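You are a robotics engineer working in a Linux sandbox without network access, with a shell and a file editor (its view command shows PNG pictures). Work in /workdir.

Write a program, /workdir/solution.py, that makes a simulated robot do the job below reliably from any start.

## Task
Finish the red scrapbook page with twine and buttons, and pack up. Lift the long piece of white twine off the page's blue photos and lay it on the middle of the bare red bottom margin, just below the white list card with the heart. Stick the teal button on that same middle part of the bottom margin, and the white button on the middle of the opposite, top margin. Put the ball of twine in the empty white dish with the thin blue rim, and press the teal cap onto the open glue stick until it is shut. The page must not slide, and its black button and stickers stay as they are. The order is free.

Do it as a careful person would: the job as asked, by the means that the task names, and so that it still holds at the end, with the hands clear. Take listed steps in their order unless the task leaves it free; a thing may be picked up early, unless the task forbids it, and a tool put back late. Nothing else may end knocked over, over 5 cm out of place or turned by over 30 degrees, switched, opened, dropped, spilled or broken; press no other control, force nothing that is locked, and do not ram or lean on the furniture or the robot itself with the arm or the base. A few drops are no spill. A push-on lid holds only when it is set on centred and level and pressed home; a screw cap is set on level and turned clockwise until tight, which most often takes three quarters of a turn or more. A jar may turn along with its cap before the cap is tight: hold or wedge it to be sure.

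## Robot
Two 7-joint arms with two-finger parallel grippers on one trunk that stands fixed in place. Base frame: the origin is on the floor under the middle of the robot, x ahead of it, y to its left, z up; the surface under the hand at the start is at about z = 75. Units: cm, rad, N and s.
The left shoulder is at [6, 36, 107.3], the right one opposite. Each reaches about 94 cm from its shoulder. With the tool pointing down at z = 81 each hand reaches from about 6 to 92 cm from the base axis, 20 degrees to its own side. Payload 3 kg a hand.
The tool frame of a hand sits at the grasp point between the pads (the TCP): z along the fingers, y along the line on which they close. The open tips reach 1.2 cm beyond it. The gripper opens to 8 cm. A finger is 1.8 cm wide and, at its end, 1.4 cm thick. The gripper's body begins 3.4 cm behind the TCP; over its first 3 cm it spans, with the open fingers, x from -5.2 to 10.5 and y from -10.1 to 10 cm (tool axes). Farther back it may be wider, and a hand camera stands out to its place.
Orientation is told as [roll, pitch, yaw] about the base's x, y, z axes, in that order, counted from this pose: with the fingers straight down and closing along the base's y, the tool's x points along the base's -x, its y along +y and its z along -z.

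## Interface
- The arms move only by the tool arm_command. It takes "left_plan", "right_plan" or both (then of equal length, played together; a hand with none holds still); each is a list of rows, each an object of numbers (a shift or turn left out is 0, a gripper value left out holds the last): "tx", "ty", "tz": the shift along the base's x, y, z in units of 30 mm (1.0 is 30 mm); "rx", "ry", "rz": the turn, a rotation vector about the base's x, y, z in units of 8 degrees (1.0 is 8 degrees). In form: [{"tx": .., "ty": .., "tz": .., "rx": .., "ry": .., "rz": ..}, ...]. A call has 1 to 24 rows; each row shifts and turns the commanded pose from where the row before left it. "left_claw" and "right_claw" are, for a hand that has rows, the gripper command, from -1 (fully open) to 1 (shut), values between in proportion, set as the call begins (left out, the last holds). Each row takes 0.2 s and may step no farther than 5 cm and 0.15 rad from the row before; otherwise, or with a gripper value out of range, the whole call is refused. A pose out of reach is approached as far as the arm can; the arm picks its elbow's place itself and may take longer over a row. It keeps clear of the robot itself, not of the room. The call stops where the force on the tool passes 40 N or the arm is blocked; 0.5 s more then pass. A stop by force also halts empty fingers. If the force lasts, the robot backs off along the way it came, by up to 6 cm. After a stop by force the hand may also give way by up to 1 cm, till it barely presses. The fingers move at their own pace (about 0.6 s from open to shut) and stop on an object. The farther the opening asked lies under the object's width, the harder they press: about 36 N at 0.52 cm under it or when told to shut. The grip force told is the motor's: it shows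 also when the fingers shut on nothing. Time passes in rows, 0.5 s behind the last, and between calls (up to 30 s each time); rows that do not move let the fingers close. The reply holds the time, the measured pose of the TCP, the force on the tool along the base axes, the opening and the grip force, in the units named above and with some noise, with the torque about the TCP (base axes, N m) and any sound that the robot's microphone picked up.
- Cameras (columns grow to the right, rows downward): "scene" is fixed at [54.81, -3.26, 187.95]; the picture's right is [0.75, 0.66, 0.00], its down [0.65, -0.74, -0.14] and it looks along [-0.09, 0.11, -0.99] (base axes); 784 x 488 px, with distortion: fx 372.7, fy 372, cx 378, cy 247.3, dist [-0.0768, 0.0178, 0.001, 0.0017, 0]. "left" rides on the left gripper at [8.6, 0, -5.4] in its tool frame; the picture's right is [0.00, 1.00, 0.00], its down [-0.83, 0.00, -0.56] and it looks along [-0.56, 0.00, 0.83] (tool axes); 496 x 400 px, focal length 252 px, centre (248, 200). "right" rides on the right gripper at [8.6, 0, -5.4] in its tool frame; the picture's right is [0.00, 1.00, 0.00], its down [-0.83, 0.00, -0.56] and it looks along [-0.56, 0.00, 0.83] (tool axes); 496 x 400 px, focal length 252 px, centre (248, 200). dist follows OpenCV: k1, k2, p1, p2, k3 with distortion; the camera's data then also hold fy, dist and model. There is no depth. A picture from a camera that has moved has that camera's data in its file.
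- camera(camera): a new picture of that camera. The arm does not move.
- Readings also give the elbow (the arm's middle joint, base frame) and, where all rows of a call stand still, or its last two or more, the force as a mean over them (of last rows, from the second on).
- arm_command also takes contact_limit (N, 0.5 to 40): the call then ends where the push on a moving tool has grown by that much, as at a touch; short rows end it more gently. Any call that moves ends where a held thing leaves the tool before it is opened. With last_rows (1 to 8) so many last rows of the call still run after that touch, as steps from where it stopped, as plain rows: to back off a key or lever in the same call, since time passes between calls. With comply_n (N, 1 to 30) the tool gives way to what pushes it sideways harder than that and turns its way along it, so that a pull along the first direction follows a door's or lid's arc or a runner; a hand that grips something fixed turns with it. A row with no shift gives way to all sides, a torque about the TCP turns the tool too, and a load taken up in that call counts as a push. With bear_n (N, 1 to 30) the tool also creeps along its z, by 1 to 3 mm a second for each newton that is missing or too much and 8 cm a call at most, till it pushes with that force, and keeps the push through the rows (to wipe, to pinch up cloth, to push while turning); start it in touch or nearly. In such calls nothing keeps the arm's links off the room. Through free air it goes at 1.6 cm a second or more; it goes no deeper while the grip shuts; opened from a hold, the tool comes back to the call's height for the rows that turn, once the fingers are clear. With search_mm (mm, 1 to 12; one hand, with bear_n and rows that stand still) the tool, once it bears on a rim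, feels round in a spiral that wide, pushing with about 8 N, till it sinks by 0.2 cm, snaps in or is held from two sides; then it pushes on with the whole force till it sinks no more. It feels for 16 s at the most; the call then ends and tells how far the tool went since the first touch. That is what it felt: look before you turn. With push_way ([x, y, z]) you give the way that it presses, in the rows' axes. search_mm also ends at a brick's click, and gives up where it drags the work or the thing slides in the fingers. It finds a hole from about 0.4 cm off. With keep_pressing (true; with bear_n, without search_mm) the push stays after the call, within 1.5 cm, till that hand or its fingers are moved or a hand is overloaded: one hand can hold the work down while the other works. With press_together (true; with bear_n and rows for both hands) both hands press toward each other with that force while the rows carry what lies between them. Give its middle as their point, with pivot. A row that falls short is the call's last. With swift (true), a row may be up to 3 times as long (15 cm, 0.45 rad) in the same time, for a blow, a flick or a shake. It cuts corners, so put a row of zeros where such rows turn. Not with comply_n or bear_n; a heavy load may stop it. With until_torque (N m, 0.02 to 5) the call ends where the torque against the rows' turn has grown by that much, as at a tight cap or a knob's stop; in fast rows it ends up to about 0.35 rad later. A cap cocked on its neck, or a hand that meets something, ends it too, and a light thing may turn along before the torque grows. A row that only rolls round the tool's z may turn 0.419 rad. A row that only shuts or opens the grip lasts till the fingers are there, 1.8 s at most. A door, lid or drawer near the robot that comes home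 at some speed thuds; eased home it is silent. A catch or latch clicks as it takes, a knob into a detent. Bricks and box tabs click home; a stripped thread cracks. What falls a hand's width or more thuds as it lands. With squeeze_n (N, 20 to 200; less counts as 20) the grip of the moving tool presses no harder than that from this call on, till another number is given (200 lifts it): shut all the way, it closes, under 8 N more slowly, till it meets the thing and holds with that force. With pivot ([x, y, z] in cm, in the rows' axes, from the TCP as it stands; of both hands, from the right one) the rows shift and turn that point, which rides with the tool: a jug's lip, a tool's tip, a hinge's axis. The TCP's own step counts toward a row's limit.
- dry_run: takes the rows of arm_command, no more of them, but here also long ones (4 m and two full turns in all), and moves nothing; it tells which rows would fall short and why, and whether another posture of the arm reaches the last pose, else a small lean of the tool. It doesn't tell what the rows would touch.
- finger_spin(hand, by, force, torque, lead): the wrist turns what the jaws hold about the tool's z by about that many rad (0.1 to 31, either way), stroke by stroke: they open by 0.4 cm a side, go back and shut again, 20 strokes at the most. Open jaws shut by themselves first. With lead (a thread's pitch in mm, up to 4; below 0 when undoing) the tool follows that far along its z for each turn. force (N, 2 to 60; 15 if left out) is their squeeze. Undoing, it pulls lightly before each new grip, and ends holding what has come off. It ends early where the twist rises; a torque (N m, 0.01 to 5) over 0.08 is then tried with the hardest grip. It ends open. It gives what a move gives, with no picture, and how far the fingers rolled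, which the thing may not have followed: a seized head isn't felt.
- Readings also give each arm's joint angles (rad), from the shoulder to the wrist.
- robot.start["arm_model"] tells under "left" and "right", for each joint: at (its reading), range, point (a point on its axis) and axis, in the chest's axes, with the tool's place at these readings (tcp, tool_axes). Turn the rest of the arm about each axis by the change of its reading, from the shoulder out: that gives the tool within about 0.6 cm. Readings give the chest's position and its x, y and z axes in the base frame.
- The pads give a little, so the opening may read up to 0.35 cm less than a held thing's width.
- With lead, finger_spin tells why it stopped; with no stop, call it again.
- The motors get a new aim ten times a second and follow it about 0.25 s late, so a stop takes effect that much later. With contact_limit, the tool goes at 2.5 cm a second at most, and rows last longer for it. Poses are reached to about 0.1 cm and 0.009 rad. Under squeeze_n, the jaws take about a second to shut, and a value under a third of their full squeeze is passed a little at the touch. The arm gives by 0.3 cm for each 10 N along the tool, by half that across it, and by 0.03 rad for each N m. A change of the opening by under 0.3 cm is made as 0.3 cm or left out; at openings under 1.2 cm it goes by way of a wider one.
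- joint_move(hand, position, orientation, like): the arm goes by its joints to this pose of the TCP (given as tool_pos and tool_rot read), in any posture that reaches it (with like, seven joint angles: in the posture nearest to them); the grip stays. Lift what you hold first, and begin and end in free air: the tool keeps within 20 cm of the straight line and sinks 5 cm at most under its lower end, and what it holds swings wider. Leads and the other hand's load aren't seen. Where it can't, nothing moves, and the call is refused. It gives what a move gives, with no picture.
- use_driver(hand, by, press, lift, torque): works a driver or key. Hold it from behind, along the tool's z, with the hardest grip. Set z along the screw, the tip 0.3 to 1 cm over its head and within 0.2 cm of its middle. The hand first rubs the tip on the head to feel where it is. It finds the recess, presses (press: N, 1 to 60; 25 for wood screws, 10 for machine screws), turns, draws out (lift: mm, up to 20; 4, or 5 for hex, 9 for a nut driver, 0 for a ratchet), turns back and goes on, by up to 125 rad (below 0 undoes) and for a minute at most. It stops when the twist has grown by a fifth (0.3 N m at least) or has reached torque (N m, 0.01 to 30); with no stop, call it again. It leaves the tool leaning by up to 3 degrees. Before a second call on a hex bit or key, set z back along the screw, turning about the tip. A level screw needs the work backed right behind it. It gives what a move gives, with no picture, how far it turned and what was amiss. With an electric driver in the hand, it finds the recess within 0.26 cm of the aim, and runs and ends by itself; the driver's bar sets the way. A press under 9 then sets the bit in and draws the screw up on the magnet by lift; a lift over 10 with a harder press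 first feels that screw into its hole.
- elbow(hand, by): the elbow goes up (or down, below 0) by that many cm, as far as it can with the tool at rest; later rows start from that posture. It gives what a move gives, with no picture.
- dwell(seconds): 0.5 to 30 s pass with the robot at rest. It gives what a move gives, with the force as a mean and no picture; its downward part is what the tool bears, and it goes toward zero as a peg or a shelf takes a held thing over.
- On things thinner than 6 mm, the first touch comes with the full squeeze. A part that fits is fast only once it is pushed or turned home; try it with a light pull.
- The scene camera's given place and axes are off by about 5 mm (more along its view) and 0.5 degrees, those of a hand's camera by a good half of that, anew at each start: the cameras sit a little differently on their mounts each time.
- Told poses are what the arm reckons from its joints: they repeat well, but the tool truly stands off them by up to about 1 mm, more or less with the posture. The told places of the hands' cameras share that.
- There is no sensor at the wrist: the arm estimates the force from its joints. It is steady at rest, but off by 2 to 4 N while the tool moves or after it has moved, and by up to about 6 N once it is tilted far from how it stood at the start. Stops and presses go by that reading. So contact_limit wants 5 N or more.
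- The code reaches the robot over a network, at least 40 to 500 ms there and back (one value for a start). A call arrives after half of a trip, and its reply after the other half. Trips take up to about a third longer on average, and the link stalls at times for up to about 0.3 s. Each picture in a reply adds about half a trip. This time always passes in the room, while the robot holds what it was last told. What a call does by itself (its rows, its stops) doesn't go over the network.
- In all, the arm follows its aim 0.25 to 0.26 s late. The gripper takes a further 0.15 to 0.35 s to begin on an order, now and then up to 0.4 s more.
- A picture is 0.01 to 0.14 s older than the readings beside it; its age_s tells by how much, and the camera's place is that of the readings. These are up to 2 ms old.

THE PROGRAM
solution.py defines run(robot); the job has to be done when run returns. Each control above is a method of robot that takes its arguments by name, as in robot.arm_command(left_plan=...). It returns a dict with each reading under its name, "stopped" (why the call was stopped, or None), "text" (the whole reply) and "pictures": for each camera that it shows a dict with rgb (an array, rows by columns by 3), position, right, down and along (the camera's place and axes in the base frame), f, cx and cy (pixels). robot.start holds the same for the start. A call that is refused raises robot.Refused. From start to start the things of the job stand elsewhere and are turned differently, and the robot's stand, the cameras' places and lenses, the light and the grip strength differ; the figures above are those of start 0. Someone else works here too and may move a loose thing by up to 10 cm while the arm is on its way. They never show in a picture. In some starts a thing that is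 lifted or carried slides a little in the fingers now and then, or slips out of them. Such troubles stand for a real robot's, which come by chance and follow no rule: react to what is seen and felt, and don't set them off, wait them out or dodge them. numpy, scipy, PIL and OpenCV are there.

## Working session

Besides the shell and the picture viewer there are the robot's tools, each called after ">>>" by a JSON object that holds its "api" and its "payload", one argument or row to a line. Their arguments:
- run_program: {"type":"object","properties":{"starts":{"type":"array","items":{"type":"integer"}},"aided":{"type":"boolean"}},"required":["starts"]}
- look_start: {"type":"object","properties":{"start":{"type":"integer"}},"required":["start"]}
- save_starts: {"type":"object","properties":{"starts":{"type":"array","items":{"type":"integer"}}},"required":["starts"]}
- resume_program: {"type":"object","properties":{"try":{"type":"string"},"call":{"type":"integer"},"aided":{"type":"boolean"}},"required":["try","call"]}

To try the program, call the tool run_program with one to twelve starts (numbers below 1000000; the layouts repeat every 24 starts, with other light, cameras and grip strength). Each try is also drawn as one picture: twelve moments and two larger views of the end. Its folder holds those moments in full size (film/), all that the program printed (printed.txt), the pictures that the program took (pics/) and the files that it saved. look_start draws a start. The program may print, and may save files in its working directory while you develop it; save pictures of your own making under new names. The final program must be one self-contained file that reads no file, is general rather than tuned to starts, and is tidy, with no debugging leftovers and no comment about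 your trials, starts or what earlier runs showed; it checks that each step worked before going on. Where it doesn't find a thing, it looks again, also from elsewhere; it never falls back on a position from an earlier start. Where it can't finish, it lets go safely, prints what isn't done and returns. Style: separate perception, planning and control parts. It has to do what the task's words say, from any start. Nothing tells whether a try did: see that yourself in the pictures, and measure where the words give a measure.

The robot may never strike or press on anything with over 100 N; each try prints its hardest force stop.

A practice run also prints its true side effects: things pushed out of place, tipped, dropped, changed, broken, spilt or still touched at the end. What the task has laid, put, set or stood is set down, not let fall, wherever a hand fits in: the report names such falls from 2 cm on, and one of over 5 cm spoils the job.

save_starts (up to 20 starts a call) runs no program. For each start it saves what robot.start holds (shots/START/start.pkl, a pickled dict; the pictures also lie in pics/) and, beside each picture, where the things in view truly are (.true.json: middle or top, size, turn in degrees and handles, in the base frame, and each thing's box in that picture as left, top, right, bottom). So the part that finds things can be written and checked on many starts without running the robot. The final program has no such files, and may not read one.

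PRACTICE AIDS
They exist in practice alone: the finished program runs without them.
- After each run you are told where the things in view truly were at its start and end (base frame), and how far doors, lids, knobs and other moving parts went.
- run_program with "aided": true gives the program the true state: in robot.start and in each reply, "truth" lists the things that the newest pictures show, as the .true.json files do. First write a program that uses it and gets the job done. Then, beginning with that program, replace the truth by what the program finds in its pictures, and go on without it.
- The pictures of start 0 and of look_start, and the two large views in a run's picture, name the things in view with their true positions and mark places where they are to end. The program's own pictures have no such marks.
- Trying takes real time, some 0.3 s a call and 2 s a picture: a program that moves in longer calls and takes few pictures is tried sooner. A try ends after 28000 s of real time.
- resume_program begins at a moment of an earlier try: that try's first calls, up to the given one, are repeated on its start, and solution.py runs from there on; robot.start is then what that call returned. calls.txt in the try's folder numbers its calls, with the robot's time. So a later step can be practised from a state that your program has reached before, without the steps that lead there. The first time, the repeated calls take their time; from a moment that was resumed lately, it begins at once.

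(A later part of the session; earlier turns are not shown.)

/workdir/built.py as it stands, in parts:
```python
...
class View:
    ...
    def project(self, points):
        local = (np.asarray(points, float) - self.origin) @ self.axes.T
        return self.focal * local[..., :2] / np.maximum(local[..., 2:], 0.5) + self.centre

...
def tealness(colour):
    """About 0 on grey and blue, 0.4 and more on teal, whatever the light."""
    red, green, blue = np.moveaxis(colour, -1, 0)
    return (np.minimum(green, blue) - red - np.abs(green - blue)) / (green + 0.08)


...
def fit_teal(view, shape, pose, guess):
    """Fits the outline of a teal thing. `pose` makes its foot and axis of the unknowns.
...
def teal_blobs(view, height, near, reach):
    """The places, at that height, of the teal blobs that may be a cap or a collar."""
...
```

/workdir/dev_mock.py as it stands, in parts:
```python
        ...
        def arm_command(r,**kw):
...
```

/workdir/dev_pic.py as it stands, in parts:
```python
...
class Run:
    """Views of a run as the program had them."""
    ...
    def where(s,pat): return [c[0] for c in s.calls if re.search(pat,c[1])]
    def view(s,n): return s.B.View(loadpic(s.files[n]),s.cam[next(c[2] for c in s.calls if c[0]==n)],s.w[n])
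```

```bash
cd /workdir && cat dev_run.py dev_log.py dev_show.py dev_pic.py solution.py
```

```text
import built as B, numpy as np, json, traceback, sys, time, pickle
np.set_printoptions(precision=2,suppress=True,linewidth=200)
KEEP={'ball of twine':'ball','bead dish':'dish','glue stick':'stick','glue stick cap':'cap','long piece of twine':'twine','scrapbook page':'page'}
def short(truth):
    o={}
    for t in truth or []:
        n=KEEP.get(t['name'])
        if t['name']=='self-adhesive button': n={(2.3,0.6):'teal',(3.0,0.6):'white'}.get((t['size'][0],t['size'][2]))
        if n: o[n]=t.get('centre',t.get('top'))
    return o
class Spy:
    def __init__(s,robot):
        s.r=robot; s.start=robot.start; s.Refused=robot.Refused; s.f=open('log.txt','w'); s.n=0; s.side='left'
    def __getattr__(s,name):
        def call(**kw):
            fr=sys._getframe(1); st=[]
            while fr and len(st)<9:
                if fr.f_code.co_filename.endswith('built.py') and not fr.f_code.co_name.startswith(('_','<')) and fr.f_code.co_name not in('run','attempt','move','picture','safely','do_and_check'): st.append(fr.f_code.co_name)
                fr=fr.f_back
            s.n+=1
            try: r=getattr(s.r,name)(**kw)
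            except Exception as e:
                s.f.write(f'{s.n} {name} REFUSED {e}\n'); s.f.flush(); raise
            side=kw.get('camera') or next((k[:-5] for k in kw if k.endswith('_plan')),s.side); s.side=side
            opt={k:(round(v,2) if isinstance(v,float) else v) for k,v in kw.items() if not k.endswith('_plan') and k not in('camera','push_way')}
            line=f"{s.n} {'/'.join(st[::-1])} {name[:3]} {side[0]}{len(kw.get(side+'_plan',[])) or ''} {opt or ''}"
            if name=='camera' and 'clock' not in r: line+=' '+json.dumps(short(r.get('truth'))).replace('"','').replace(' ','')
            elif name=='dry_run': line+=' '+r['text'][:300].replace('\n',' ')
            else:
                line+=f" t{r['clock']:.1f} p{np.array(r[side+'_tool_pos'])} F{np.array(r[side+'_wrist_force']).round(1)} w{r[side+'_grip_width']} g{r[side+'_grasp_force']} q{np.array(r[side+'_joint angles'])[[2,4,5]].round(1)}"
                if r.get('stopped'): line+=' STOP '+str(r['stopped'])
                if r.get('heard'): line+=' HEARD '+str(r['heard'])
                if name=='camera': line+=' '+json.dumps(short(r.get('truth'))).replace('"','').replace(' ','')
            s.f.write(line+'\n'); s.f.flush(); return r
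        return call
def ticket():
    import os
    for n in range(999):
        try: os.mkdir(f'/tmp/tickets/{n}'); return n
        except FileExistsError: pass
        except Exception: return int(np.random.default_rng().integers(999))
def spy_on(spy,name,fmt):
    f=getattr(B,name)
    def g(*a,**k):
        r=f(*a,**k); t=fmt(r,*a,**k)
        if t: spy.f.write('   '+name+' '+t+'\n'); spy.f.flush()
        return r
    setattr(B,name,g)
def run(robot,tweak=None,main=None):
    spy=Spy(robot); charts=[]
    spy_on(spy,'find',lambda r,n,v,near,reach,*a:reach<20 and n+' '+' '.join('%s %.2f'%(s.xy,s.score) for s in r))
    spy_on(spy,'most_agreed',lambda r,S:'%s of %d'%(r,len(S)))
    spy_on(spy,'find_dish',lambda r,v,near,reach,**k:k and ' '.join('%s %.2f'%(s.xy,s.score) for s in r)+'.')
    spy_on(spy,'find_held_cap',lambda r,v,h:str(None if r is None else (r-v.tcp,v.tcp)))
    spy_on(spy,'drift',lambda r,*a:str(r))
    spy_on(spy,'plan_lift',lambda r,rc,p,t,o:str(r and (p.local(r.xyz),r.yaw)))
    spy_on(spy,'plan_nudge',lambda r,rc,p,t,*a:(charts.append(('nudge',p.middle,p.angle,t,r and [tuple(x) for x in r])),str(r and (p.local(r[0].xyz)-B.BOTTOM_MARGIN.middle,(r[1].xyz-r[0].xyz)[:2]@p.axes.T,round(r[1].yaw-r[0].yaw,2))))[1])
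    spy_on(spy,'twine_is_tidy',lambda r,p,t:'%s share %.2f mid %s'%(r,(p.outside(B.BOTTOM_MARGIN,t)<0.1).mean(),p.local(t).mean(0)-B.BOTTOM_MARGIN.middle))
    spy_on(spy,'find_upright',lambda r,sh,*a:sh is B.SHUT_STICK_SHAPE and ' '.join('%s %.2f'%(s.xy,s.score) for s in r)+'.')
    spy_on(spy,'find_page',lambda r,v:'%s %s'%(r[0],r[1] and round(np.degrees(r[1].angle),2)))
    def laid(r,c,b):
        charts.append(('chart',c.middle,c.axes,c.mid_cell,np.uint8(np.clip(c.colour*150,0,255)),r,spy.n)); pickle.dump(charts,open('charts.pkl','wb'))
        return 'None' if r is None else '%d %s'%(len(r),r.mean(0))
    spy_on(spy,'find_laid_twine',laid)
    t=time.process_time()
    try:
        if tweak: tweak(ticket(),spy)
        job=B.Job(spy)
        for side,arm in job.arms.items(): spy.f.write('offset %s %.3f %.3f %.3f\n'%(side[0],*arm.camera.offset))
        (main or B.Job.run)(job)
    except Exception as e:
        spy.f.write(traceback.format_exc()); print('CRASH',repr(e))
    spy.f.write('cpu %.0f\n'%(time.process_time()-t)); spy.f.close()
import sys,re
d=sys.argv[1]; a=int(sys.argv[2]) if len(sys.argv)>2 else 0; b=int(sys.argv[3]) if len(sys.argv)>3 else 9999; pat=sys.argv[4] if len(sys.argv)>4 else ''
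if not d.startswith('runs'): d='runs/'+d.replace('_','_start')
last={}; n=0
for l in open(d+'/log.txt'):
    l=l.rstrip(); m=re.match(r'(\d+) (\S*) (.*)',l)
    if m:
        n=int(m[1]); rest=m[3]; st=m[2].split('/')
        if rest.startswith('cam'):
            tr=dict(re.findall(r'(\w+):(\[[^\]]*\])',rest)); ch={k:v for k,v in tr.items() if last.get(k)!=v}; last.update(tr)
            rest=rest[:5]+' '+' '.join(k+v for k,v in ch.items())
        rest=rest.replace('arm ','').replace("'squeeze_n': ",'sq').replace("'contact_limit': ",'cl').replace("'left_claw': ",'').replace("'right_claw': ",'')
        rest=re.sub(r'STOP stopped in row (\d+) \(\w+ hand\): the force on the tool changed by as much as was asked.*?( HEARD|$)',r'TOUCH\1\2',rest)
        rest=re.sub(r'\s+',' ',rest).replace('[ ','[').replace(' ]',']'); rest=re.sub(r' g[\d.]+','',rest); rest=rest if 'Q' in pat else re.sub(r' q\[.*?\]','',rest)
        l=f"{n} {'/'.join(st[-2:])} {rest}"; full=m[2]+l
    else: full=l; l=re.sub(r'\s+',' ',l)
    if a<=n<=b and re.search(pat,full): print(l[:260])
import sys,cv2,numpy as np,glob
from dev_pic import picfile
# dev_show.py run_start call call ... [--z zoom --c x0,y0,x1,y1]
a=sys.argv[1:]; z=1; crop=None; cols=3
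if '--z' in a: i=a.index('--z'); z=float(a[i+1]); del a[i:i+2]
if '--n' in a: i=a.index('--n'); cols=int(a[i+1]); del a[i:i+2]
if '--c' in a: i=a.index('--c'); crop=list(map(int,a[i+1].split(','))); del a[i:i+2]
ims=[]
for x in a:
    if '_' in x: d='runs/'+x.replace('_','_start'); continue
    im=cv2.imread(picfile(d,int(x)))
    if crop: im=im[crop[1]:crop[3],crop[0]:crop[2]]
    im=cv2.resize(im,None,fx=z,fy=z,interpolation=cv2.INTER_CUBIC); cv2.putText(im,d[5:].replace('start','')+':'+x,(3,14),0,0.45,(0,255,0),1); ims.append(im)
cols=min(cols,len(ims))
while len(ims)%cols: ims.append(ims[0]*0)
cv2.imwrite('view/a.png',np.vstack([np.hstack(ims[i:i+cols]) for i in range(0,len(ims),cols)]))
import glob,re,os,json,cv2,numpy as np
def camcalls(d): return [(int(m[1]),m[2],m[3],l) for l in open(d+'/log.txt') if (m:=re.match(r'(\d+) (\S*) cam (\w)',l))]
def picfiles(d): return sorted((f for f in glob.glob(d+'/pics/*.png') if not os.path.basename(f).startswith('000_')),key=lambda f:int(os.path.basename(f).split('_')[0]))
def picfile(d,n): return picfiles(d)[[c[0] for c in camcalls(d)].index(n)]
def loadpic(f):
    p=json.load(open(f[:-4]+'.json')); p['rgb']=cv2.imread(f)[...,::-1].copy(); return p
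def offset(d,side):
    known={'runs/019_start49':{'l':(0,-0.01,-0.02),'r':(0.02,0.11,0.01)},'runs/017_start0':{'l':(-0.06,0,-0.02),'r':(0.1,0.01,0.01)}}
    for l in open(d+'/log.txt'):
        if l.startswith('offset '+side): return np.array(l.split()[2:],float)
    return np.array(known.get(d,{}).get(side,(0,0,0)),float)
class Run:
    """Views of a run as the program had them."""
    def __init__(s,d):
        import built as B
        s.d=d=d if d.startswith(('runs','data')) else 'runs/'+d.replace('_','_start'); s.calls=camcalls(d); s.files=dict(zip([c[0] for c in s.calls],picfiles(d))); s.cam={}; s.B=B
        for side in 'lr':
            s.cam[side]=B.HandCamera(offset(d,side)); s.cam[side].calibrate([loadpic(s.files[c[0]]) for c in s.calls if c[2]==side][:4])
        s.w={}; w=8.0; s.truth={}; tr={}
        for l in open(d+'/log.txt'):
            if m:=re.match(r'(\d+) .* arm .* w([\d.-]+) g',l): w=float(m[2])
            elif m:=re.match(r'(\d+) \S* cam',l):
                s.w[int(m[1])]=w; tr={**tr,**{k:np.array(json.loads(v)) for k,v in re.findall(r'(\w+):(\[[^\]]*\])',l)}}; s.truth[int(m[1])]=tr
    def where(s,pat): return [c[0] for c in s.calls if re.search(pat,c[1])]
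    def view(s,n): return s.B.View(loadpic(s.files[n]),s.cam[next(c[2] for c in s.calls if c[0]==n)],s.w[n])
import sys; sys.path.insert(0,'/workdir')
import numpy as np, dev_run, built as B
V=[(t,f) for f in (0,np.pi) for t in (-0.9,-0.6,-0.3,0.3,0.6,0.9)]
def tweak(n,spy):
    v=V[n%len(V)]; B.LAY_TURN,B.PINCH_FLIP=v; spy.f.write(f'variant {v}\n')
def run(robot): dev_run.run(robot,tweak)
```

```bash
cd /workdir && python dev_log.py 020_77 78 90 'Q|.' | head -40; sed -n 78,90p runs/020_start77/calls.txt | cut -c1-400; ls runs/020_start77; cat runs/020_start77/printed.txt
```

```text
78 look_down_on/grip r1 {sq200, -1.0} t146.8 p[41.26 -7.02 89.76] F[0.2 -0.5 -1.6] w8.0 q[0.4 -0.1 1.4]
79 look_down_on/look cam r stick[33.6,-16.8,79.1] cap[33.6,-16.8,83.0]
 find_upright [ 33.6 -16.8] 0.94.
80 look_down_on/travel r17 t150.9 p[62.21 4.35 105.76] F[0.5 2.1 -1.5] w8.0 q[0.5 -0.9 1.2]
81 look_down_on/look cam r 
 find_page [69.71 2.7 ] -5.65
82 look_down_on/travel r24 t154.4 p[61.8 3.6 98.87] F[0.3 1.2 -0.7] w8.0 q[0.2 -0.5 2.1]
83 look_down_on/travel r3 t155.7 p[61.8 3.58 95.77] F[-0.2 -0.6 -1.8] w8.0 q[0.2 -0.4 1.9]
84 withdraw/grip r1 {sq200, -1.0} t156.4 p[61.81 3.59 95.78] F[-0.2 -0.7 -1.9] w8.0 q[0.2 -0.4 1.9]
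85 withdraw/back_off r4 t157.8 p[61.82 3.6 96.77] F[-0.3 0.8 -1.6] w8.0 q[0.2 -0.4 2.]
86 go_to_rest/travel r20 t162.4 p[37.95 -50.01 108.32] F[1.3 -0.5 0.] w8.0 q[-0.2 -0.1 1.1]
87 look_down_on/travel r24 t167.8 p[64.3 -1.12 83.71] F[0. 1.3 0.3] w8.0 q[0.1 -1. 0.8]
88 look_down_on/travel r1 t168.6 p[64.3 -1.15 83.73] F[-0.1 1.4 0.3] w8.0 q[0.1 -1. 0.8]
89 look_down_on/look cam r 
 plan_lift (array([-1.53, -6.06]), np.float64(-0.15119358889952283))
90 pinch/travel r24 t175.6 p[67.61 -3.16 78.71] F[-0.7 0.6 -0.6] w8.0 q[-0. 0. 0.7]
78 146.8 s arm_command
79 146.9 s camera
80 150.9 s arm_command
81 151.0 s camera
82 154.4 s arm_command
83 155.7 s arm_command
84 156.4 s arm_command
85 157.8 s arm_command
86 162.4 s arm_command
87 167.8 s arm_command
88 168.6 s arm_command
89 168.7 s camera
90 175.6 s arm_command
calls.txt
film
film.png
log.txt
pics
printed.txt
solution.py
To lay the twine: the right hand did not get to [61.8  2.6 83.7]: it fell short.
CRASH KeyError('margin')
```

```bash
cd /workdir && for s in 84 89 92 93 82 85 90 75; do echo == $s; cat runs/020_start$s/printed.txt | cut -c1-150; done; python dev_log.py 020_84 30 50 | head -50
```

```text
== 84
To shut the glue stick: the stick does not show from close by.
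To shut the glue stick: the stick does not show from close by.
To shut the glue stick: the stick does not show from close by.
To shut the glue stick: the stick does not show from close by.
To shut the glue stick: the stick does not show from close by.
To shut the glue stick: the stick does not show from close by.
To shut the glue stick: the stick does not show from close by.
To shut the glue stick: the stick does not show from close by.
Not done: shut the glue stick.
== 89
To shut the glue stick: the stick does not show from close by.
To shut the glue stick: the stick does not show from close by.
To shut the glue stick: the stick does not show from close by.
To shut the glue stick: the stick does not show from close by.
To shut the glue stick: the stick does not show from close by.
To shut the glue stick: the stick does not show from close by.
To shut the glue stick: the stick does not show from close by.
To shut the glue stick: the cap does not show between the fingers.
Not done: lay the twine; shut the glue stick; keep the page from sliding.
== 92
To shut the glue stick: the stick does not show from close by.
To shut the glue stick: the stick does not show from close by.
To shut the glue stick: the stick does not show from close by.
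To shut the glue stick: the stick does not show from close by.
To shut the glue stick: the stick does not show from close by.
To shut the glue stick: the stick does not show from close by.
To shut the glue stick: the stick does not show from close by.
To shut the glue stick: the stick does not show from close by.
Not done: shut the glue stick.
== 93
To shut the glue stick: the stick does not show from close by.
To shut the glue stick: the stick does not show from close by.
To shut the glue stick: the stick does not show from close by.
To shut the glue stick: the stick does not show from close by.
To lay the twine: the fingers do not get at the twine.
To lay the twine: the fingers do not get at the twine.
To lay the twine: the fingers do not get at the twine.
To shut the glue stick: the stick does not show from close by.
To shut the glue stick: the stick does not show from close by.
To shut the glue stick: the stick does not show from close by.
To shut the glue stick: the stick does not show from close by.
Not done: lay the twine; shut the glue stick.
== 82
To shut the glue stick: the cap does not show between the fingers.
To shut the glue stick: the cap does not show between the fingers.
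To shut the glue stick: the cap does not show between the fingers.
To shut the glue stick: the cap does not show between the fingers.
To lay the twine: the right hand did not get to [61.7  2.7 83.7]: it fell short.
CRASH KeyError('margin')
== 85
To shut the glue stick: the cap did not go over the neck of the stick.
To shut the glue stick: the cap did not go over the neck of the stick.
To lay the twine: the right hand did not get to [66.3 -2.6 83.7]: it fell short.
CRASH KeyError('margin')
== 90
To shut the glue stick: the cap does not show between the fingers.
To shut the glue stick: the cap does not show between the fingers.
To lay the twine: the right hand did not get to [61.8  3.  83.7]: it fell short.
CRASH KeyError('margin')
== 75
To put the ball in the dish: the dish is not to be seen.
To put the ball in the dish: the dish is not to be seen.
To put the ball in the dish: the dish is not to be seen.
To lay the twine: the right hand did not get to [61.4  2.9 83.7]: it fell short.
CRASH KeyError('margin')
30 approach/look cam l 
 find ball [36.56 11.92] 1.00
31 pick_up/descend l17 {cl8.0} t65.2 p[36.78 11.65 79.09] F[0.6 0.3 0.9] w7.99
32 pick_up/grip l1 {sq20, 1.0} t66.4 p[36.78 11.65 79.1] F[0.6 0.4 0.8] w6.52
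33 pick_up/carry l8 t68.6 p[36.82 11.78 83.08] F[0. 0.1 -1.2] w6.19
34 pick_up/carry l22 t73.6 p[37.76 47.2 83.17] F[-0.8 0.4 -0.9] w6.19
35 pack_ball/look cam l ball[37.5,47.1,82.4]
 find_dish [37.67 47.14] 1.00.
36 pack_ball/travel l3 t75.0 p[37.96 47.17 83.07] F[-2.1 0.2 -0.5] w6.19
37 set_down/descend l5 {cl8.0} t76.6 p[37.88 47.27 81.88] F[-1.8 -0.4 0.] w6.19
38 set_down/lower_to_touch l24 {cl5.0} t82.0 p[37.86 47.29 80.23] F[-1.1 0.3 -1.3] w6.19
39 set_down/lower_to_touch l19 {cl5.0} t84.0 p[37.84 47.26 79.88] F[-0.4 0.3 -0.4] w6.19 TOUCH7
40 let_go/grip l1 {sq200, -1.0} t85.2 p[37.85 47.26 79.88] F[-0.4 0.4 0.1] w7.99
41 pack_ball/let_go l11 t88.0 p[37.84 47.29 85.9] F[0.4 0.4 0.5] w7.99
42 look_down_on/travel l7 t90.0 p[43.38 49.1 89.72] F[-1.8 0.7 1.4] w7.99
43 look_down_on/look cam l ball[37.6,47.2,79.1]
 find_dish [37.62 47.11] 0.85.
 find ball [37.72 47.21] 1.00
44 go_to_rest/travel l9 t92.6 p[37.99 49.95 108.31] F[-0.6 -0.1 -0.3] w7.99
45 look_down_on/travel r16 t96.4 p[40.49 -11.6 87.98] F[1.2 0.7 2.2] w7.99
46 look_down_on/look cam r 
 find stick
47 look_down_on/travel r5 t98.9 p[36.41 -11.06 91.7] F[2.8 0.3 0.3] w7.99
48 look_down_on/look cam r 
49 look_down_on/travel r7 t101.8 p[43.44 -4.15 91.72] F[2.3 -0.2 1.6] w7.99
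50 look_down_on/look cam r 
```

```bash
cd /workdir && python - <<'E'
from dev_pic import *
import cv2
ims=[]
for s in (84,89,92,93,80,83):
    r=Run(f'020_{s}'); n=[c for c in r.where('shut_stick/inspect/look')][0]
    v=r.view(n); t=r.truth[n]['stick']; p=v.project(r.B.at(t[:2],81)).astype(int)
    im=cv2.imread(r.files[n])[p[1]-35:p[1]+35,p[0]-35:p[0]+35]
    te=r.B.tealness(v.colour)[p[1]-35:p[1]+35,p[0]-35:p[0]+35]
    fit=r.B.fit_teal(v,r.B.STICK_SHAPE,lambda xy:(r.B.at(xy,75),r.B.UP),t[:2])
    print(s,n,t,fit,list(r.B.teal_blobs(v,81.7,t[:2],3)))
    ims.append(np.vstack([cv2.resize(im,None,fx=3,fy=3,interpolation=cv2.INTER_CUBIC),cv2.resize(np.uint8(np.clip(te*500,0,255)),None,fx=3,fy=3)[...,None].repeat(3,2)]))
cv2.imwrite('view/a.png',np.hstack(ims))
E
```

```text
84 46 [ 35.7 -14.9  79.1] (array([ 35.70005042, -14.88852964]), 0.41397854685783386) [array([ 36.34385283, -14.48037919])]
89 54 [ 35.1 -17.1  79.1] (array([ 35.11384299, -17.0692369 ]), 0.5432028770446777) [array([ 35.78989402, -16.76394752])]
92 46 [ 31.1 -25.3  79.1] (array([ 31.1565862 , -25.33454282]), 0.4925265610218048) [array([ 31.81979232, -25.20081349])]
93 46 [ 29.1 -24.9  79.1] (array([ 29.22062856, -24.86926769]), 0.5466996431350708) [array([ 29.91159974, -24.63912062])]
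80 46 [ 42.  -18.3  79.1] (array([ 42.01525855, -18.39632915]), 0.5999799966812134) [array([ 42.62163951, -18.14224793])]
83 73 [ 34.4 -28.7  79.1] (array([ 34.39665588, -28.72208194]), 0.739979088306427) [array([ 35.0185831 , -28.58770732])]
```

View /workdir/view/a.png

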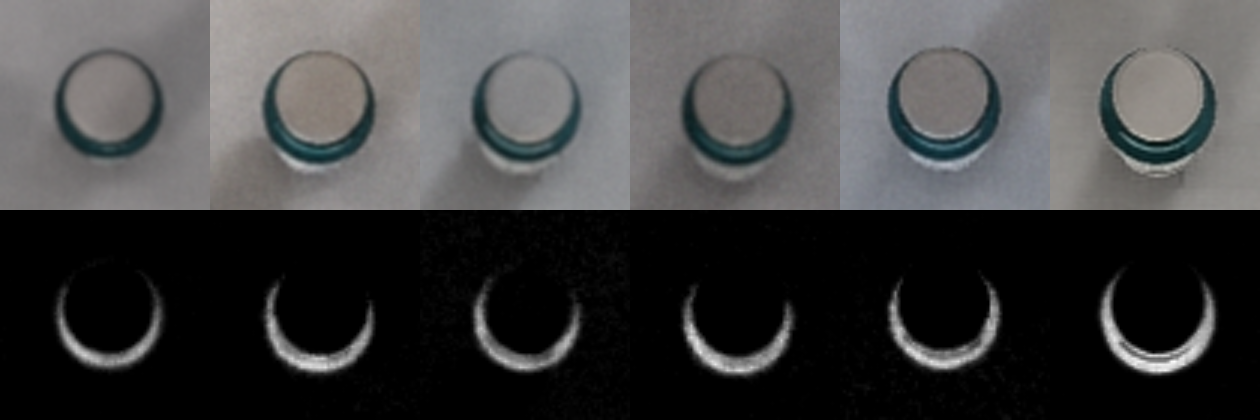

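```bash
cd /workdir && cat /tmp/ov3.py; python dev_log.py 020_82 44 75 'Q|.' | cut -c1-200 | head -50
```

```text
import sys; sys.path.insert(0,'/workdir')
from dev_pic import *; import built as B
np.set_printoptions(precision=2,suppress=True)
ims=[]
for name in sys.argv[1:]:
  R=Run(name)
  for n in R.where('line_up'):
    v=R.view(n); foot=v.tcp-3*B.UP; f=B.find_held_cap(v,foot); v0=R.view(n)
    if f is None: print(name,n,'None'); f=foot
    v.hide(B.cylinder(f,B.UP,1.27,0,3.5)); s=B.find('stick',v,f[:2],3)
    T=R.truth[n]; print(name,n,'cap-tcp',f-foot,'true',T['cap']-foot-(0,0,1.75),'miss',s and s[0].xy-f[:2],'true',(T['stick']-T['cap'])[:2],s and round(s[0].score,2))
    z=4;h=70; im=np.uint8(np.clip(v.colour*160,0,255))[...,::-1]; x0,y0=np.clip(v.project(foot+B.UP*1.5).astype(int)-h,0,(496-2*h,400-2*h))
    im=cv2.resize(im[y0:y0+2*h,x0:x0+2*h],None,fx=z,fy=z,interpolation=cv2.INTER_CUBIC)
    rims=B.cylinder(f,B.UP,1.22,0,3.5); cv2.polylines(im,[cv2.convexHull(np.int32((v.project(rims)-(x0,y0)+.5)*z))],True,(0,255,0),1)
    ims.append(im)
cv2.imwrite('view/a.png',np.hstack([ims[0],ims[len(ims)//2],ims[-1]]))
44 go_to_rest/travel l9 t92.0 p[37.93 50.03 108.24] F[-0.4 1.3 -1.2] w7.99 q[-0.2 -0.2 1.2]
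45 look_down_on/travel r14 t95.3 p[43.72 -17.12 87.95] F[-1.4 0.9 -1.] w7.99 q[0.1 -0. 1.3]
46 look_down_on/look cam r 
 find stick [ 38.44 -19.76] 0.66
47 choose_transfer/travel r12 t98.5 p[41.94 -23.88 83.04] F[-0.3 -1. -1.1] w7.99 q[0. 0.4 0.8]
48 choose_transfer/reaches dry r5 every row is in reach
49 approach/grip r1 {sq200, -0.15} t99.8 p[41.94 -23.88 83.04] F[-0.4 -1.1 -1.1] w4.61 q[0. 0.4 0.8]
50 approach/look cam r 
 find cap [ 42.01 -23.98] 0.85
51 approach/travel r3 t101.1 p[42.05 -23.97 82.93] F[-0.5 -0.9 -0.7] w4.61 q[0. 0.4 0.8]
52 approach/look cam r 
 find cap [ 42.01 -23.96] 0.85
53 pick_up/descend r15 {cl8.0} t104.8 p[42.03 -23.98 78.06] F[-1.3 0.7 -1.2] w4.61 q[0. 0.4 0.7]
54 pick_up/grip r1 {sq25, 1.0} t106.4 p[42.03 -23.99 78.06] F[-1.5 0.7 -1.5] w2.45 q[0. 0.4 0.7]
55 pick_up/carry r16 t110.2 p[42.01 -23.98 87.43] F[-1.5 0.1 -2.6] w2.45 q[0. 0.4 0.9]
56 pick_up/carry r9 t112.6 p[38.42 -19.75 87.41] F[0.7 0.3 -1.5] w2.45 q[0.1 -0. 1.]
57 line_up_cap/look cam r cap[38.4,-19.8,86.1]
 find_held_cap (array([-0.03, -0.05, -3.06]), array([ 38.43, -19.72, 87.44]))
 find stick [ 38.34 -19.79] 0.87
58 line_up_cap/travel r3 t113.9 p[38.44 -19.75 86.89] F[1.3 0.8 -0.5] w2.45 q[0.1 -0. 1.]
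59 line_up_cap/look cam r cap[38.4,-19.8,85.6]
 find_held_cap (array([-0.02, -0.02, -3.09]), array([ 38.47, -19.72, 86.9 ]))
 find stick [ 38.4 -19.76] 0.93
60 line_up_cap/travel r3 t115.2 p[38.26 -19.88 86.87] F[1.1 0.5 0.] w2.45 q[0.1 -0. 1.]
61 line_up_cap/look cam r cap[38.2,-19.9,85.6]
 find_held_cap None
62 put_back/carry r3 t116.6 p[38.38 -19.79 87.42] F[0.1 0.2 -1.4] w2.45 q[0.1 -0. 1.]
63 put_back/carry r9 t119.0 p[41.97 -23.96 87.4] F[-2.1 1.3 -1.2] w2.45 q[0. 0.3 0.9]
64 set_down/descend r21 {cl8.0} t123.8 p[42.01 -24.04 80.04] F[-1.8 0.5 -0.3] w2.45 q[0. 0.4 0.7]
65 set_down/lower_to_touch r24 {cl5.0} t129.1 p[41.96 -23.99 78.31] F[-1.7 -0.4 -1.4] w2.45 q[0.1 0.4 0.7]
66 set_down/lower_to_touch r20 {cl5.0} t131.2 p[42.02 -24.02 78.05] F[-1.5 -1.3 -1.2] w2.45 q[0.1 0.4 0.7] TOUCH8
67 let_go/grip r1 {sq200, -0.15} t132.4 p[42.03 -24.02 78.05] F[-1.5 -1.2 -1.1] w4.64 q[0.1 0.4 0.7]
68 put_back/let_go r10 t135.0 p[41.97 -24. 83.01] F[-0.9 -1. -1.3] w4.64 q[0. 0.4 0.8]
69 withdraw/grip r1 {sq200, -0.41} t136.0 p[41.98 -24. 83.] F[-0.5 -0.2 -1.6] w5.65 q[0. 0.4 0.8]
70 withdraw/back_off r12 t139.0 p[42.03 -24. 89.97] F[-1.6 2. -2.8] w5.65 q[0. 0.3 1.]
71 go_to_rest/travel r13 t142.1 p[37.99 -50. 108.28] F[-1.6 -0.2 -2.3] w5.65 q[-0.3 -0.2 1.2]
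72 look_down_on/travel r14 t145.5 p[43.63 -17.08 88.] F[-0.7 0.8 0.2] w5.65 q[0.1 -0. 1.3]
73 look_down_on/grip r1 {sq200, -1.0} t146.7 p[43.63 -17.09 88.01] F[-0.7 0.7 0.3] w7.99 q[0.1 -0. 1.3]
74 look_down_on/look cam r cap[42.0,-24.0,76.7]
 find stick [ 38.44 -19.76] 0.66
75 choose_transfer/travel r12 t149.9 p[42.02 -24.09 82.98] F[-3.1 -0.5 -2.] w7.99 q[0. 0.4 0.8]
```

```bash
cd /workdir && python dev_log.py 020_85 44 140 'line_up|held_cap|shut_stick/lower|shut_stick/press|find stick|grip' | cut -c1-200 | head -70
```

```text
 find stick [ 35.48 -24.04] 0.71
50 approach/grip r1 {sq200, -0.15} t102.0 p[46.89 -28.93 82.94] F[1. 1.9 0.2] w4.61
55 pick_up/grip r1 {sq25, 1.0} t108.8 p[47.04 -28.87 77.98] F[-0.7 0.3 1.9] w2.43
58 line_up_cap/look cam r cap[35.4,-24.2,86.3]
 find_held_cap (array([-0.1 , -0.02, -3. ]), array([ 35.52, -24.12, 87.5 ]))
 find stick [ 35.4 -24.12] 0.89
59 line_up_cap/travel r3 t116.3 p[35.5 -24. 86.75] F[0. 1.9 -0.4] w2.43
60 line_up_cap/look cam r cap[35.4,-24.1,85.6]
 find_held_cap (array([-0.09, -0.02, -3. ]), array([ 35.5 , -24.03, 86.82]))
 find stick [ 35.42 -24.11] 0.90
61 line_up_cap/travel r3 t117.6 p[35.5 -24.1 86.86] F[-0.1 2.1 0.5] w2.43
62 line_up_cap/look cam r cap[35.4,-24.2,85.7]
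 find_held_cap (array([-0.1 , -0.02, -3. ]), array([ 35.53, -24.09, 86.89]))
 find stick [ 35.45 -24.08] 0.92
63 shut_stick/lower_to_touch r24 {cl5.0} t123.4 p[35.52 -24.06 85.31] F[0.5 1.5 0.1] w2.43 TOUCH24
69 let_go/grip r1 {sq200, -0.15} t140.6 p[47.03 -28.98 77.97] F[0.1 1.9 1.4] w4.64
71 withdraw/grip r1 {sq200, -0.41} t144.3 p[47.02 -29.02 82.89] F[1. 2.3 0.] w5.63
75 look_down_on/grip r1 {sq200, -1.0} t154.9 p[40.9 -21.82 87.97] F[-0.2 2.6 1.] w8.0
 find stick [ 35.48 -24.02] 0.66
79 approach/grip r1 {sq200, -0.15} t158.5 p[47.01 -29.04 83.02] F[0.6 1.5 0.2] w4.61
84 pick_up/grip r1 {sq25, 1.0} t165.5 p[46.92 -28.92 78.07] F[-0.6 -0.1 -1.2] w2.43
87 line_up_cap/look cam r cap[35.5,-24.1,86.0]
 find_held_cap (array([-0.03, -0.02, -3.11]), array([ 35.5 , -24.05, 87.4 ]))
 find stick [ 35.42 -24.08] 0.89
88 line_up_cap/travel r3 t173.0 p[35.38 -24.06 86.96] F[-0.3 0.6 0.8] w2.43
89 line_up_cap/look cam r cap[35.4,-24.1,85.6]
 find_held_cap (array([-0.03, -0.02, -3.11]), array([ 35.39, -24.07, 86.99]))
 find stick [ 35.44 -24.1 ] 0.94
90 line_up_cap/travel r3 t174.3 p[35.56 -24.06 86.88] F[1.3 1.6 -0.6] w2.43
91 line_up_cap/look cam r cap[35.5,-24.1,85.5]
 find_held_cap (array([-0.03, 0. , -3.12]), array([ 35.58, -24.05, 86.9 ]))
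 find stick [ 35.44 -24.09] 0.89
92 line_up_cap/travel r3 t175.6 p[35.38 -24.03 86.95] F[0.3 0.9 -0.9] w2.43
93 line_up_cap/look cam r cap[35.4,-24.1,85.6]
 find_held_cap (array([-0.03, 0. , -3.12]), array([ 35.42, -24.02, 86.99]))
 find stick [ 35.45 -24.07] 0.93
94 shut_stick/lower_to_touch r24 {cl5.0} t180.8 p[35.35 -24.04 85.47] F[0.6 1.2 1.9] w2.43 TOUCH23
100 let_go/grip r1 {sq200, -0.15} t198.1 p[47.02 -28.99 78.1] F[-0.3 0.6 -0.5] w4.61
102 withdraw/grip r1 {sq200, -0.4} t201.9 p[47.01 -28.96 82.97] F[0.4 1.1 -1.5] w5.63
106 look_down_on/grip r1 {sq200, -1.0} t212.2 p[40.86 -21.92 87.92] F[-0.1 1.2 1.6] w8.0
 find stick [ 35.5 -24.05] 0.71
110 approach/grip r1 {sq200, -0.15} t216.0 p[47.11 -28.97 83.04] F[-0.7 2.9 0.] w4.61
115 pick_up/grip r1 {sq25, 1.0} t223.9 p[46.96 -28.98 77.93] F[0.2 2.7 1.3] w2.43
118 line_up_cap/look cam r cap[35.6,-24.1,86.2]
 find_held_cap (array([ 0.02, 0.02, -2.95]), array([ 35.56, -24.12, 87.4 ]))
 find stick [ 35.43 -24.1 ] 0.88
119 line_up_cap/travel r3 t231.4 p[35.4 -24.01 86.76] F[-0.6 1.2 0.7] w2.43
120 line_up_cap/look cam r cap[35.5,-24.0,85.6]
 find_held_cap (array([ 0.03, 0.03, -2.97]), array([ 35.43, -24. , 86.78]))
 find stick [ 35.42 -24.09] 0.90
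121 line_up_cap/travel r3 t232.7 p[35.27 -24.17 86.75] F[-0.4 0.9 -1.] w2.43
122 line_up_cap/look cam r cap[35.3,-24.2,85.6]
 find_held_cap (array([ 0.03, 0.05, -2.97]), array([ 35.31, -24.16, 86.8 ]))
 find stick [ 35.46 -24.09] 0.95
123 line_up_cap/travel r3 t234.1 p[35.41 -24.18 86.76] F[-1.3 1.6 -0.7] w2.43
124 line_up_cap/look cam r cap[35.5,-24.2,85.6]
 find_held_cap (array([ 0.03, 0.05, -2.97]), array([ 35.46, -24.18, 86.78]))
 find stick [ 35.44 -24.12] 0.91
125 shut_stick/lower_to_touch r24 {cl5.0} t239.7 p[35.4 -24.14 85.13] F[0.6 1. 1.1] w2.43
126 shut_stick/lower_to_touch r21 {cl5.0} t243.5 p[35.51 -24.11 84.28] F[-0.2 1.8 1.7] w2.43 TOUCH16
127 shut_stick/press r8 {'bear_n': 15.0} t245.7 p[35.56 -24.03 84.12] F[-1.5 2.6 17.8] w2.43 HEARD snap
129 let_go/grip r1 {sq200, -0.15} t248.2 p[35.39 -24.14 84.28] F[1.3 0.4 0.] w4.64
132 look_down_on/grip r1 {sq200, -1.0} t254.0 p[43.71 -15.21 89.66] F[-1.3 1.1 0.2] w8.0
138 withdraw/grip r1 {sq200, -1.0} t264.0 p[63.82 1.35 92.94] F[-0.1 2. 0.1] w8.0
```

```bash
cd /workdir && python /tmp/ov3.py 020_82 020_90 020_89 2>&1 | cut -c1-170
```

```text
020_82 57 cap-tcp [-0.03 -0.05 -0.06] true [-0.03 -0.08 -0.09] miss [-0.07 -0.02] true [0. 0.] 0.87
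020_82 59 cap-tcp [-0.02 -0.02 -0.09] true [-0.07 -0.08 -0.05] miss [-0.06 -0.03] true [0. 0.] 0.93
020_82 61 None
020_82 61 cap-tcp [0. 0. 0.] true [-0.08 -0.05 -0.03] miss [0.1  0.07] true [0.2 0.1] 0.94
020_82 85 cap-tcp [-0.06 -0.05 -0.05] true [-0.11 -0.01 -0.01] miss [-0.08 -0.05] true [ 0.  -0.1] 0.87
020_82 87 None
020_82 87 cap-tcp [0. 0. 0.] true [-0.02  0.02 -0.02] miss [0.04 0.03] true [0.1 0. ] 0.93
020_82 111 cap-tcp [0.   0.03 0.05] true [-0.01  0.03  0.08] miss [-0.17 -0.1 ] true [-0.1 -0.1] 0.84
020_82 113 None
020_82 113 cap-tcp [0. 0. 0.] true [-0.   -0.02  0.11] miss [ 0.08 -0.  ] true [0.1 0. ] 0.94
020_82 137 cap-tcp [ 0.02 -0.02 -0.06] true [ 0.01  0.03 -0.09] miss [-0.15 -0.06] true [-0.1 -0.1] 0.85
020_82 139 cap-tcp [-0.13 -0.11  0.15] true [ 0.01  0.05 -0.05] miss [0.23 0.16] true [0.1 0. ] 0.76
020_82 141 cap-tcp [ 0.05 -0.02 -0.09] true [ 0.01  0.01 -0.06] miss [-0.27 -0.17] true [-0.2 -0.2] 0.87
020_82 143 None
020_82 143 cap-tcp [0. 0. 0.] true [ 0.04  0.02 -0.1 ] miss [0.14 0.03] true [0.1 0. ] 0.88
020_90 58 cap-tcp [ 0.   -0.05 -0.02] true [ 0.01 -0.11 -0.01] miss [-0.14  0.05] true [-0.1  0.1] 0.9
020_90 60 cap-tcp [-0.03  0.    0.  ] true [-0.03 -0.04  0.01] miss [ 0.08 -0.13] true [ 0.1 -0.1] 0.94
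020_90 62 cap-tcp [-0.2  -0.16  0.24] true [-0.04 -0.1   0.01] miss [0.22 0.18] true [0.1 0.1] 0.81
020_90 86 cap-tcp [ 0.   -0.02  0.03] true [-0.02 -0.07  0.06] miss [-0.17  0.04] true [-0.1  0.1] 0.91
020_90 88 cap-tcp [0.   0.02 0.02] true [-0.01 -0.08  0.02] miss [ 0.05 -0.18] true [ 0.1 -0.1] 0.91
020_90 90 cap-tcp [-0.02 -0.02  0.05] true [-0.06 -0.03  0.02] miss [0.04 0.09] true [0.1 0.1] 0.96
020_90 114 cap-tcp [-0.03 -0.05  0.05] true [-0.08 -0.06  0.1 ] miss [-0.19 -0.02] true [-0.1  0. ] 0.89
020_90 116 cap-tcp [-0.03 -0.02  0.03] true [-0.07 -0.08  0.07] miss [ 0.16 -0.04] true [0.2 0. ] 0.95
020_90 118 cap-tcp [-0.03  0.    0.02] true [-0.08 -0.09  0.09] miss [-0.05  0.01] true [0.  0.1] 0.96
020_89 792 cap-tcp [-0.02  0.02 -0.03] true [-0.04 -0.02  0.02] miss [-0.11 -0.06] true [0. 0.] 0.77
020_89 794 cap-tcp [-0.18 -0.14  0.21] true [ 0.04 -0.01 -0.01] miss [0.28 0.14] true [0.1 0. ] 0.71
```

View /workdir/view/a.png

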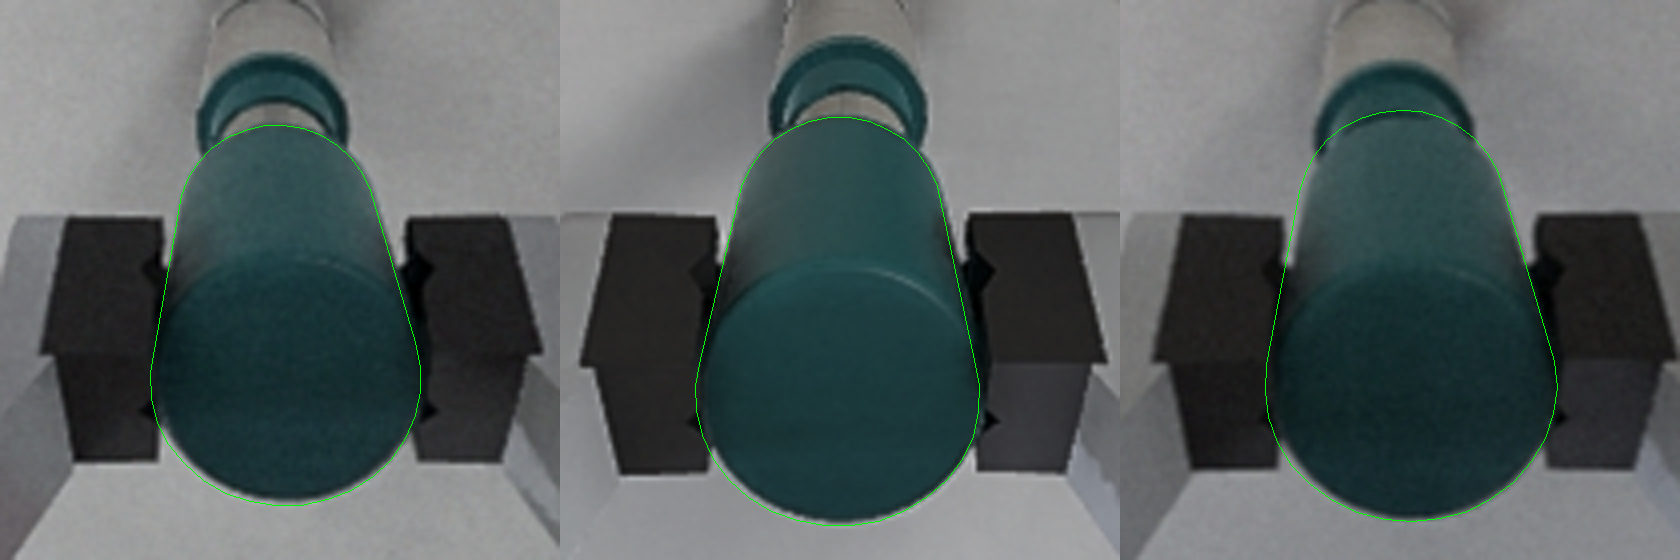

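```bash
cd /workdir && cat > solution.py <<'E'
import numpy as np
def run(robot):
    s=robot.start; print(s['right_tool_pos'])
    r=robot.arm_command(right_plan=[{}]*8,bear_n=15.0,search_mm=2.0,push_way=[0,0,-1.0])
    print(r['clock']-s['clock'],r['right_tool_pos'],r['right_wrist_force'],r.get('heard'),r['stopped']); print(r['text'][:700])
E
```

```text
(no output)
```

>>> {"api": "resume_program", "payload": {
  "try": "020_start85",
  "call": 94
}}

```text
start 85: the program ran to its end; ended at 197 s after 1 calls; force stops 0; side effects: glue stick/cap is still touched; picture: runs/021_start85/film.png
truly, at the start (base frame, cm): long piece of twine middle [72.8, -8.0, 75.5]; page bottom margin top [61.8, 0.5, 75.0], turned -95.0 degrees; self-adhesive button middle [46.4, -18.7, 75.3], turned 102.0 degrees; page top margin top [87.5, -5.4, 75.0], turned -95.0 degrees; self-adhesive button middle [44.5, 7.9, 75.3], turned 36.0 degrees; ball of twine middle [38.3, -5.4, 78.3], turned -149.0 degrees; bead dish middle [39.6, 41.3, 76.2], turned 151.0 degrees; glue stick middle [35.5, -24.1, 79.1], turned -147.0 degrees; glue stick cap middle [47.0, -29.0, 76.7], turned -90.0 degrees; self-adhesive button middle [67.1, 2.5, 75.4], turned -70.0 degrees; short piece of twine middle [69.1, 3.7, 75.3]; brown tape roll middle [73.7, 23.6, 75.3], turned -90.0 degrees; self-adhesive button middle [72.0, -33.5, 75.3], turned -90.0 degrees; self-adhesive button middle [72.5, -38.5, 75.3], turned -65.0 degrees; film strip paper middle [64.3, 29.0, 75.0], its own corners [[61.6, 29.8, 75.0], [62.7, 26.6, 75.0], [67.0, 28.1, 75.0], [66.0, 31.4, 75.0]], 100% lying open; heart sticker middle [70.3, 0.0, 75.2], turned -90.0 degrees
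truly, at the end (base frame, cm): long piece of twine middle [72.8, -8.0, 75.5]; page bottom margin top [61.8, 0.5, 75.0], turned -95.0 degrees; self-adhesive button middle [46.4, -18.7, 75.3], turned 102.0 degrees; page top margin top [87.5, -5.4, 75.0], turned -95.0 degrees; self-adhesive button middle [44.5, 7.9, 75.3], turned 36.0 degrees; ball of twine middle [39.6, 41.3, 79.1], turned -88.0 degrees; bead dish middle [39.6, 41.3, 76.2], turned 151.0 degrees; glue stick middle [35.6, -23.9, 79.1], turned -148.0 degrees; glue stick cap middle [35.6, -23.9, 83.0], turned -79.0 degrees; self-adhesive button middle [72.0, -33.5, 75.3], turned -90.0 degrees; ticket booth sticker middle [73.3, -13.1, 75.6], turned -90.0 degrees; self-adhesive button middle [72.5, -38.5, 75.3], turned -65.0 degrees; self-adhesive button middle [67.1, 2.5, 75.4], turned -70.0 degrees; scrapbook page middle [74.6, -2.0, 75.2], turned -95.0 degrees; paper word strip middle [61.0, 36.4, 75.1], its own corners [[60.8, 37.8, 75.1], [60.7, 35.0, 75.1], [61.2, 34.9, 75.1], [61.3, 37.8, 75.1]], 100% lying open; heart sticker middle [70.3, 0.0, 75.2], turned -90.0 degrees
[35.36, -24.04, 85.49]
16.099999999999994 [35.62, -23.87, 84.27] [0.2, 1.3, 0.0] snap stopped in row 8 (right hand): it sank and bears again, or is held from two sides; the commanded pose is now the measured one
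clock: 196.9
left_tool_pos: [37.96, 50.04, 108.25]
left_tool_rot: [0.002, 0.002, -0.003]
left_wrist_force: [-0.4, -0.9, 0.0]
left_mean force: [-0.38, -1.73, -0.26]
left_moment: [0.11, 0.02, -0.02]
left_grip_width: 7.94
left_grasp_force: 0.1
left_joint angles: [-0.129, -0.66, -0.255, 2.639, -0.173, 1.152, -0.265]
left_elbow: [-7.19, 36.4, 137.19]
right_tool_pos: [35.62, -23.87, 84.27]
right_tool_rot: [0.0, 0.306, 0.368]
right_wrist_force: [0.2, 1.3, 0.0]
right_mean force: [0.12, 1.64, 7.74]
right_moment: [-0.01, -0.06, 0.2]
right_grip_width: 2.43
right_grasp_force: 21.4
right_joint angles: [0.173, -0.021, 0.216, 2.772, 0.016, 0.696, 0.005]
right_elbow: [13.01, -32.99, 139.1]
right joints allo
```

```bash
cd /workdir && python dev_log.py 020_75 0 60 'look|most|find' | cut -c1-150 | head -60; python - <<'E'
from dev_pic import *
r=Run('020_75'); print(r.where('survey')[:8])
E
```

```text
 most_agreed [41.3 29.19] of 9
 most_agreed [26.88 16.8 ] of 2
 most_agreed [ 45.27 -14.79] of 7
 most_agreed [ 42.09 -23.97] of 3
 most_agreed [40.2 8.04] of 3
 most_agreed [45.31 5.51] of 6
22 go_to_rest/travel r10 t51.9 p[38.01 -50. 108.32] F[-0.8 0.7 1.] w7.99
23 look_down_on/travel l17 t55.9 p[30.82 13.18 82.11] F[2.7 -0.5 1.3] w7.99
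24 look_down_on/look cam l 
 find dish [26.82 16.81] 1.00
28 approach/look cam l 
 find ball [41.1 29.15] 1.00
30 approach/look cam l 
 find ball [41.07 29.16] 1.00
35 pack_ball/look cam l ball[26.8,16.8,82.3]
 find_dish [26.81 16.77] 1.00 [27.08 10.37] 0.69.
42 look_down_on/travel l7 t89.1 p[31.25 12.73 89.73] F[1.7 -1.1 1.5] w7.99
43 look_down_on/look cam l ball[26.8,16.7,79.1]
 find_dish .
44 look_down_on/travel l6 t91.2 p[30.76 13.11 82.12] F[0.7 -2.3 3.] w7.99
45 look_down_on/look cam l 
 find dish
46 look_down_on/travel l6 t93.2 p[32.62 12.7 91.69] F[1.8 -0.2 0.2] w7.99
47 look_down_on/look cam l 
48 look_down_on/travel l6 t95.2 p[35.25 21. 91.72] F[1.7 -0.2 -0.5] w7.99
49 look_down_on/look cam l 
50 look_down_on/travel l8 t97.5 p[33.97 5.2 91.74] F[1.8 -0.1 0.8] w7.99
51 look_down_on/look cam l 
 most_agreed None of 0
[5, 7, 9, 11, 15, 17, 19, 21]
```

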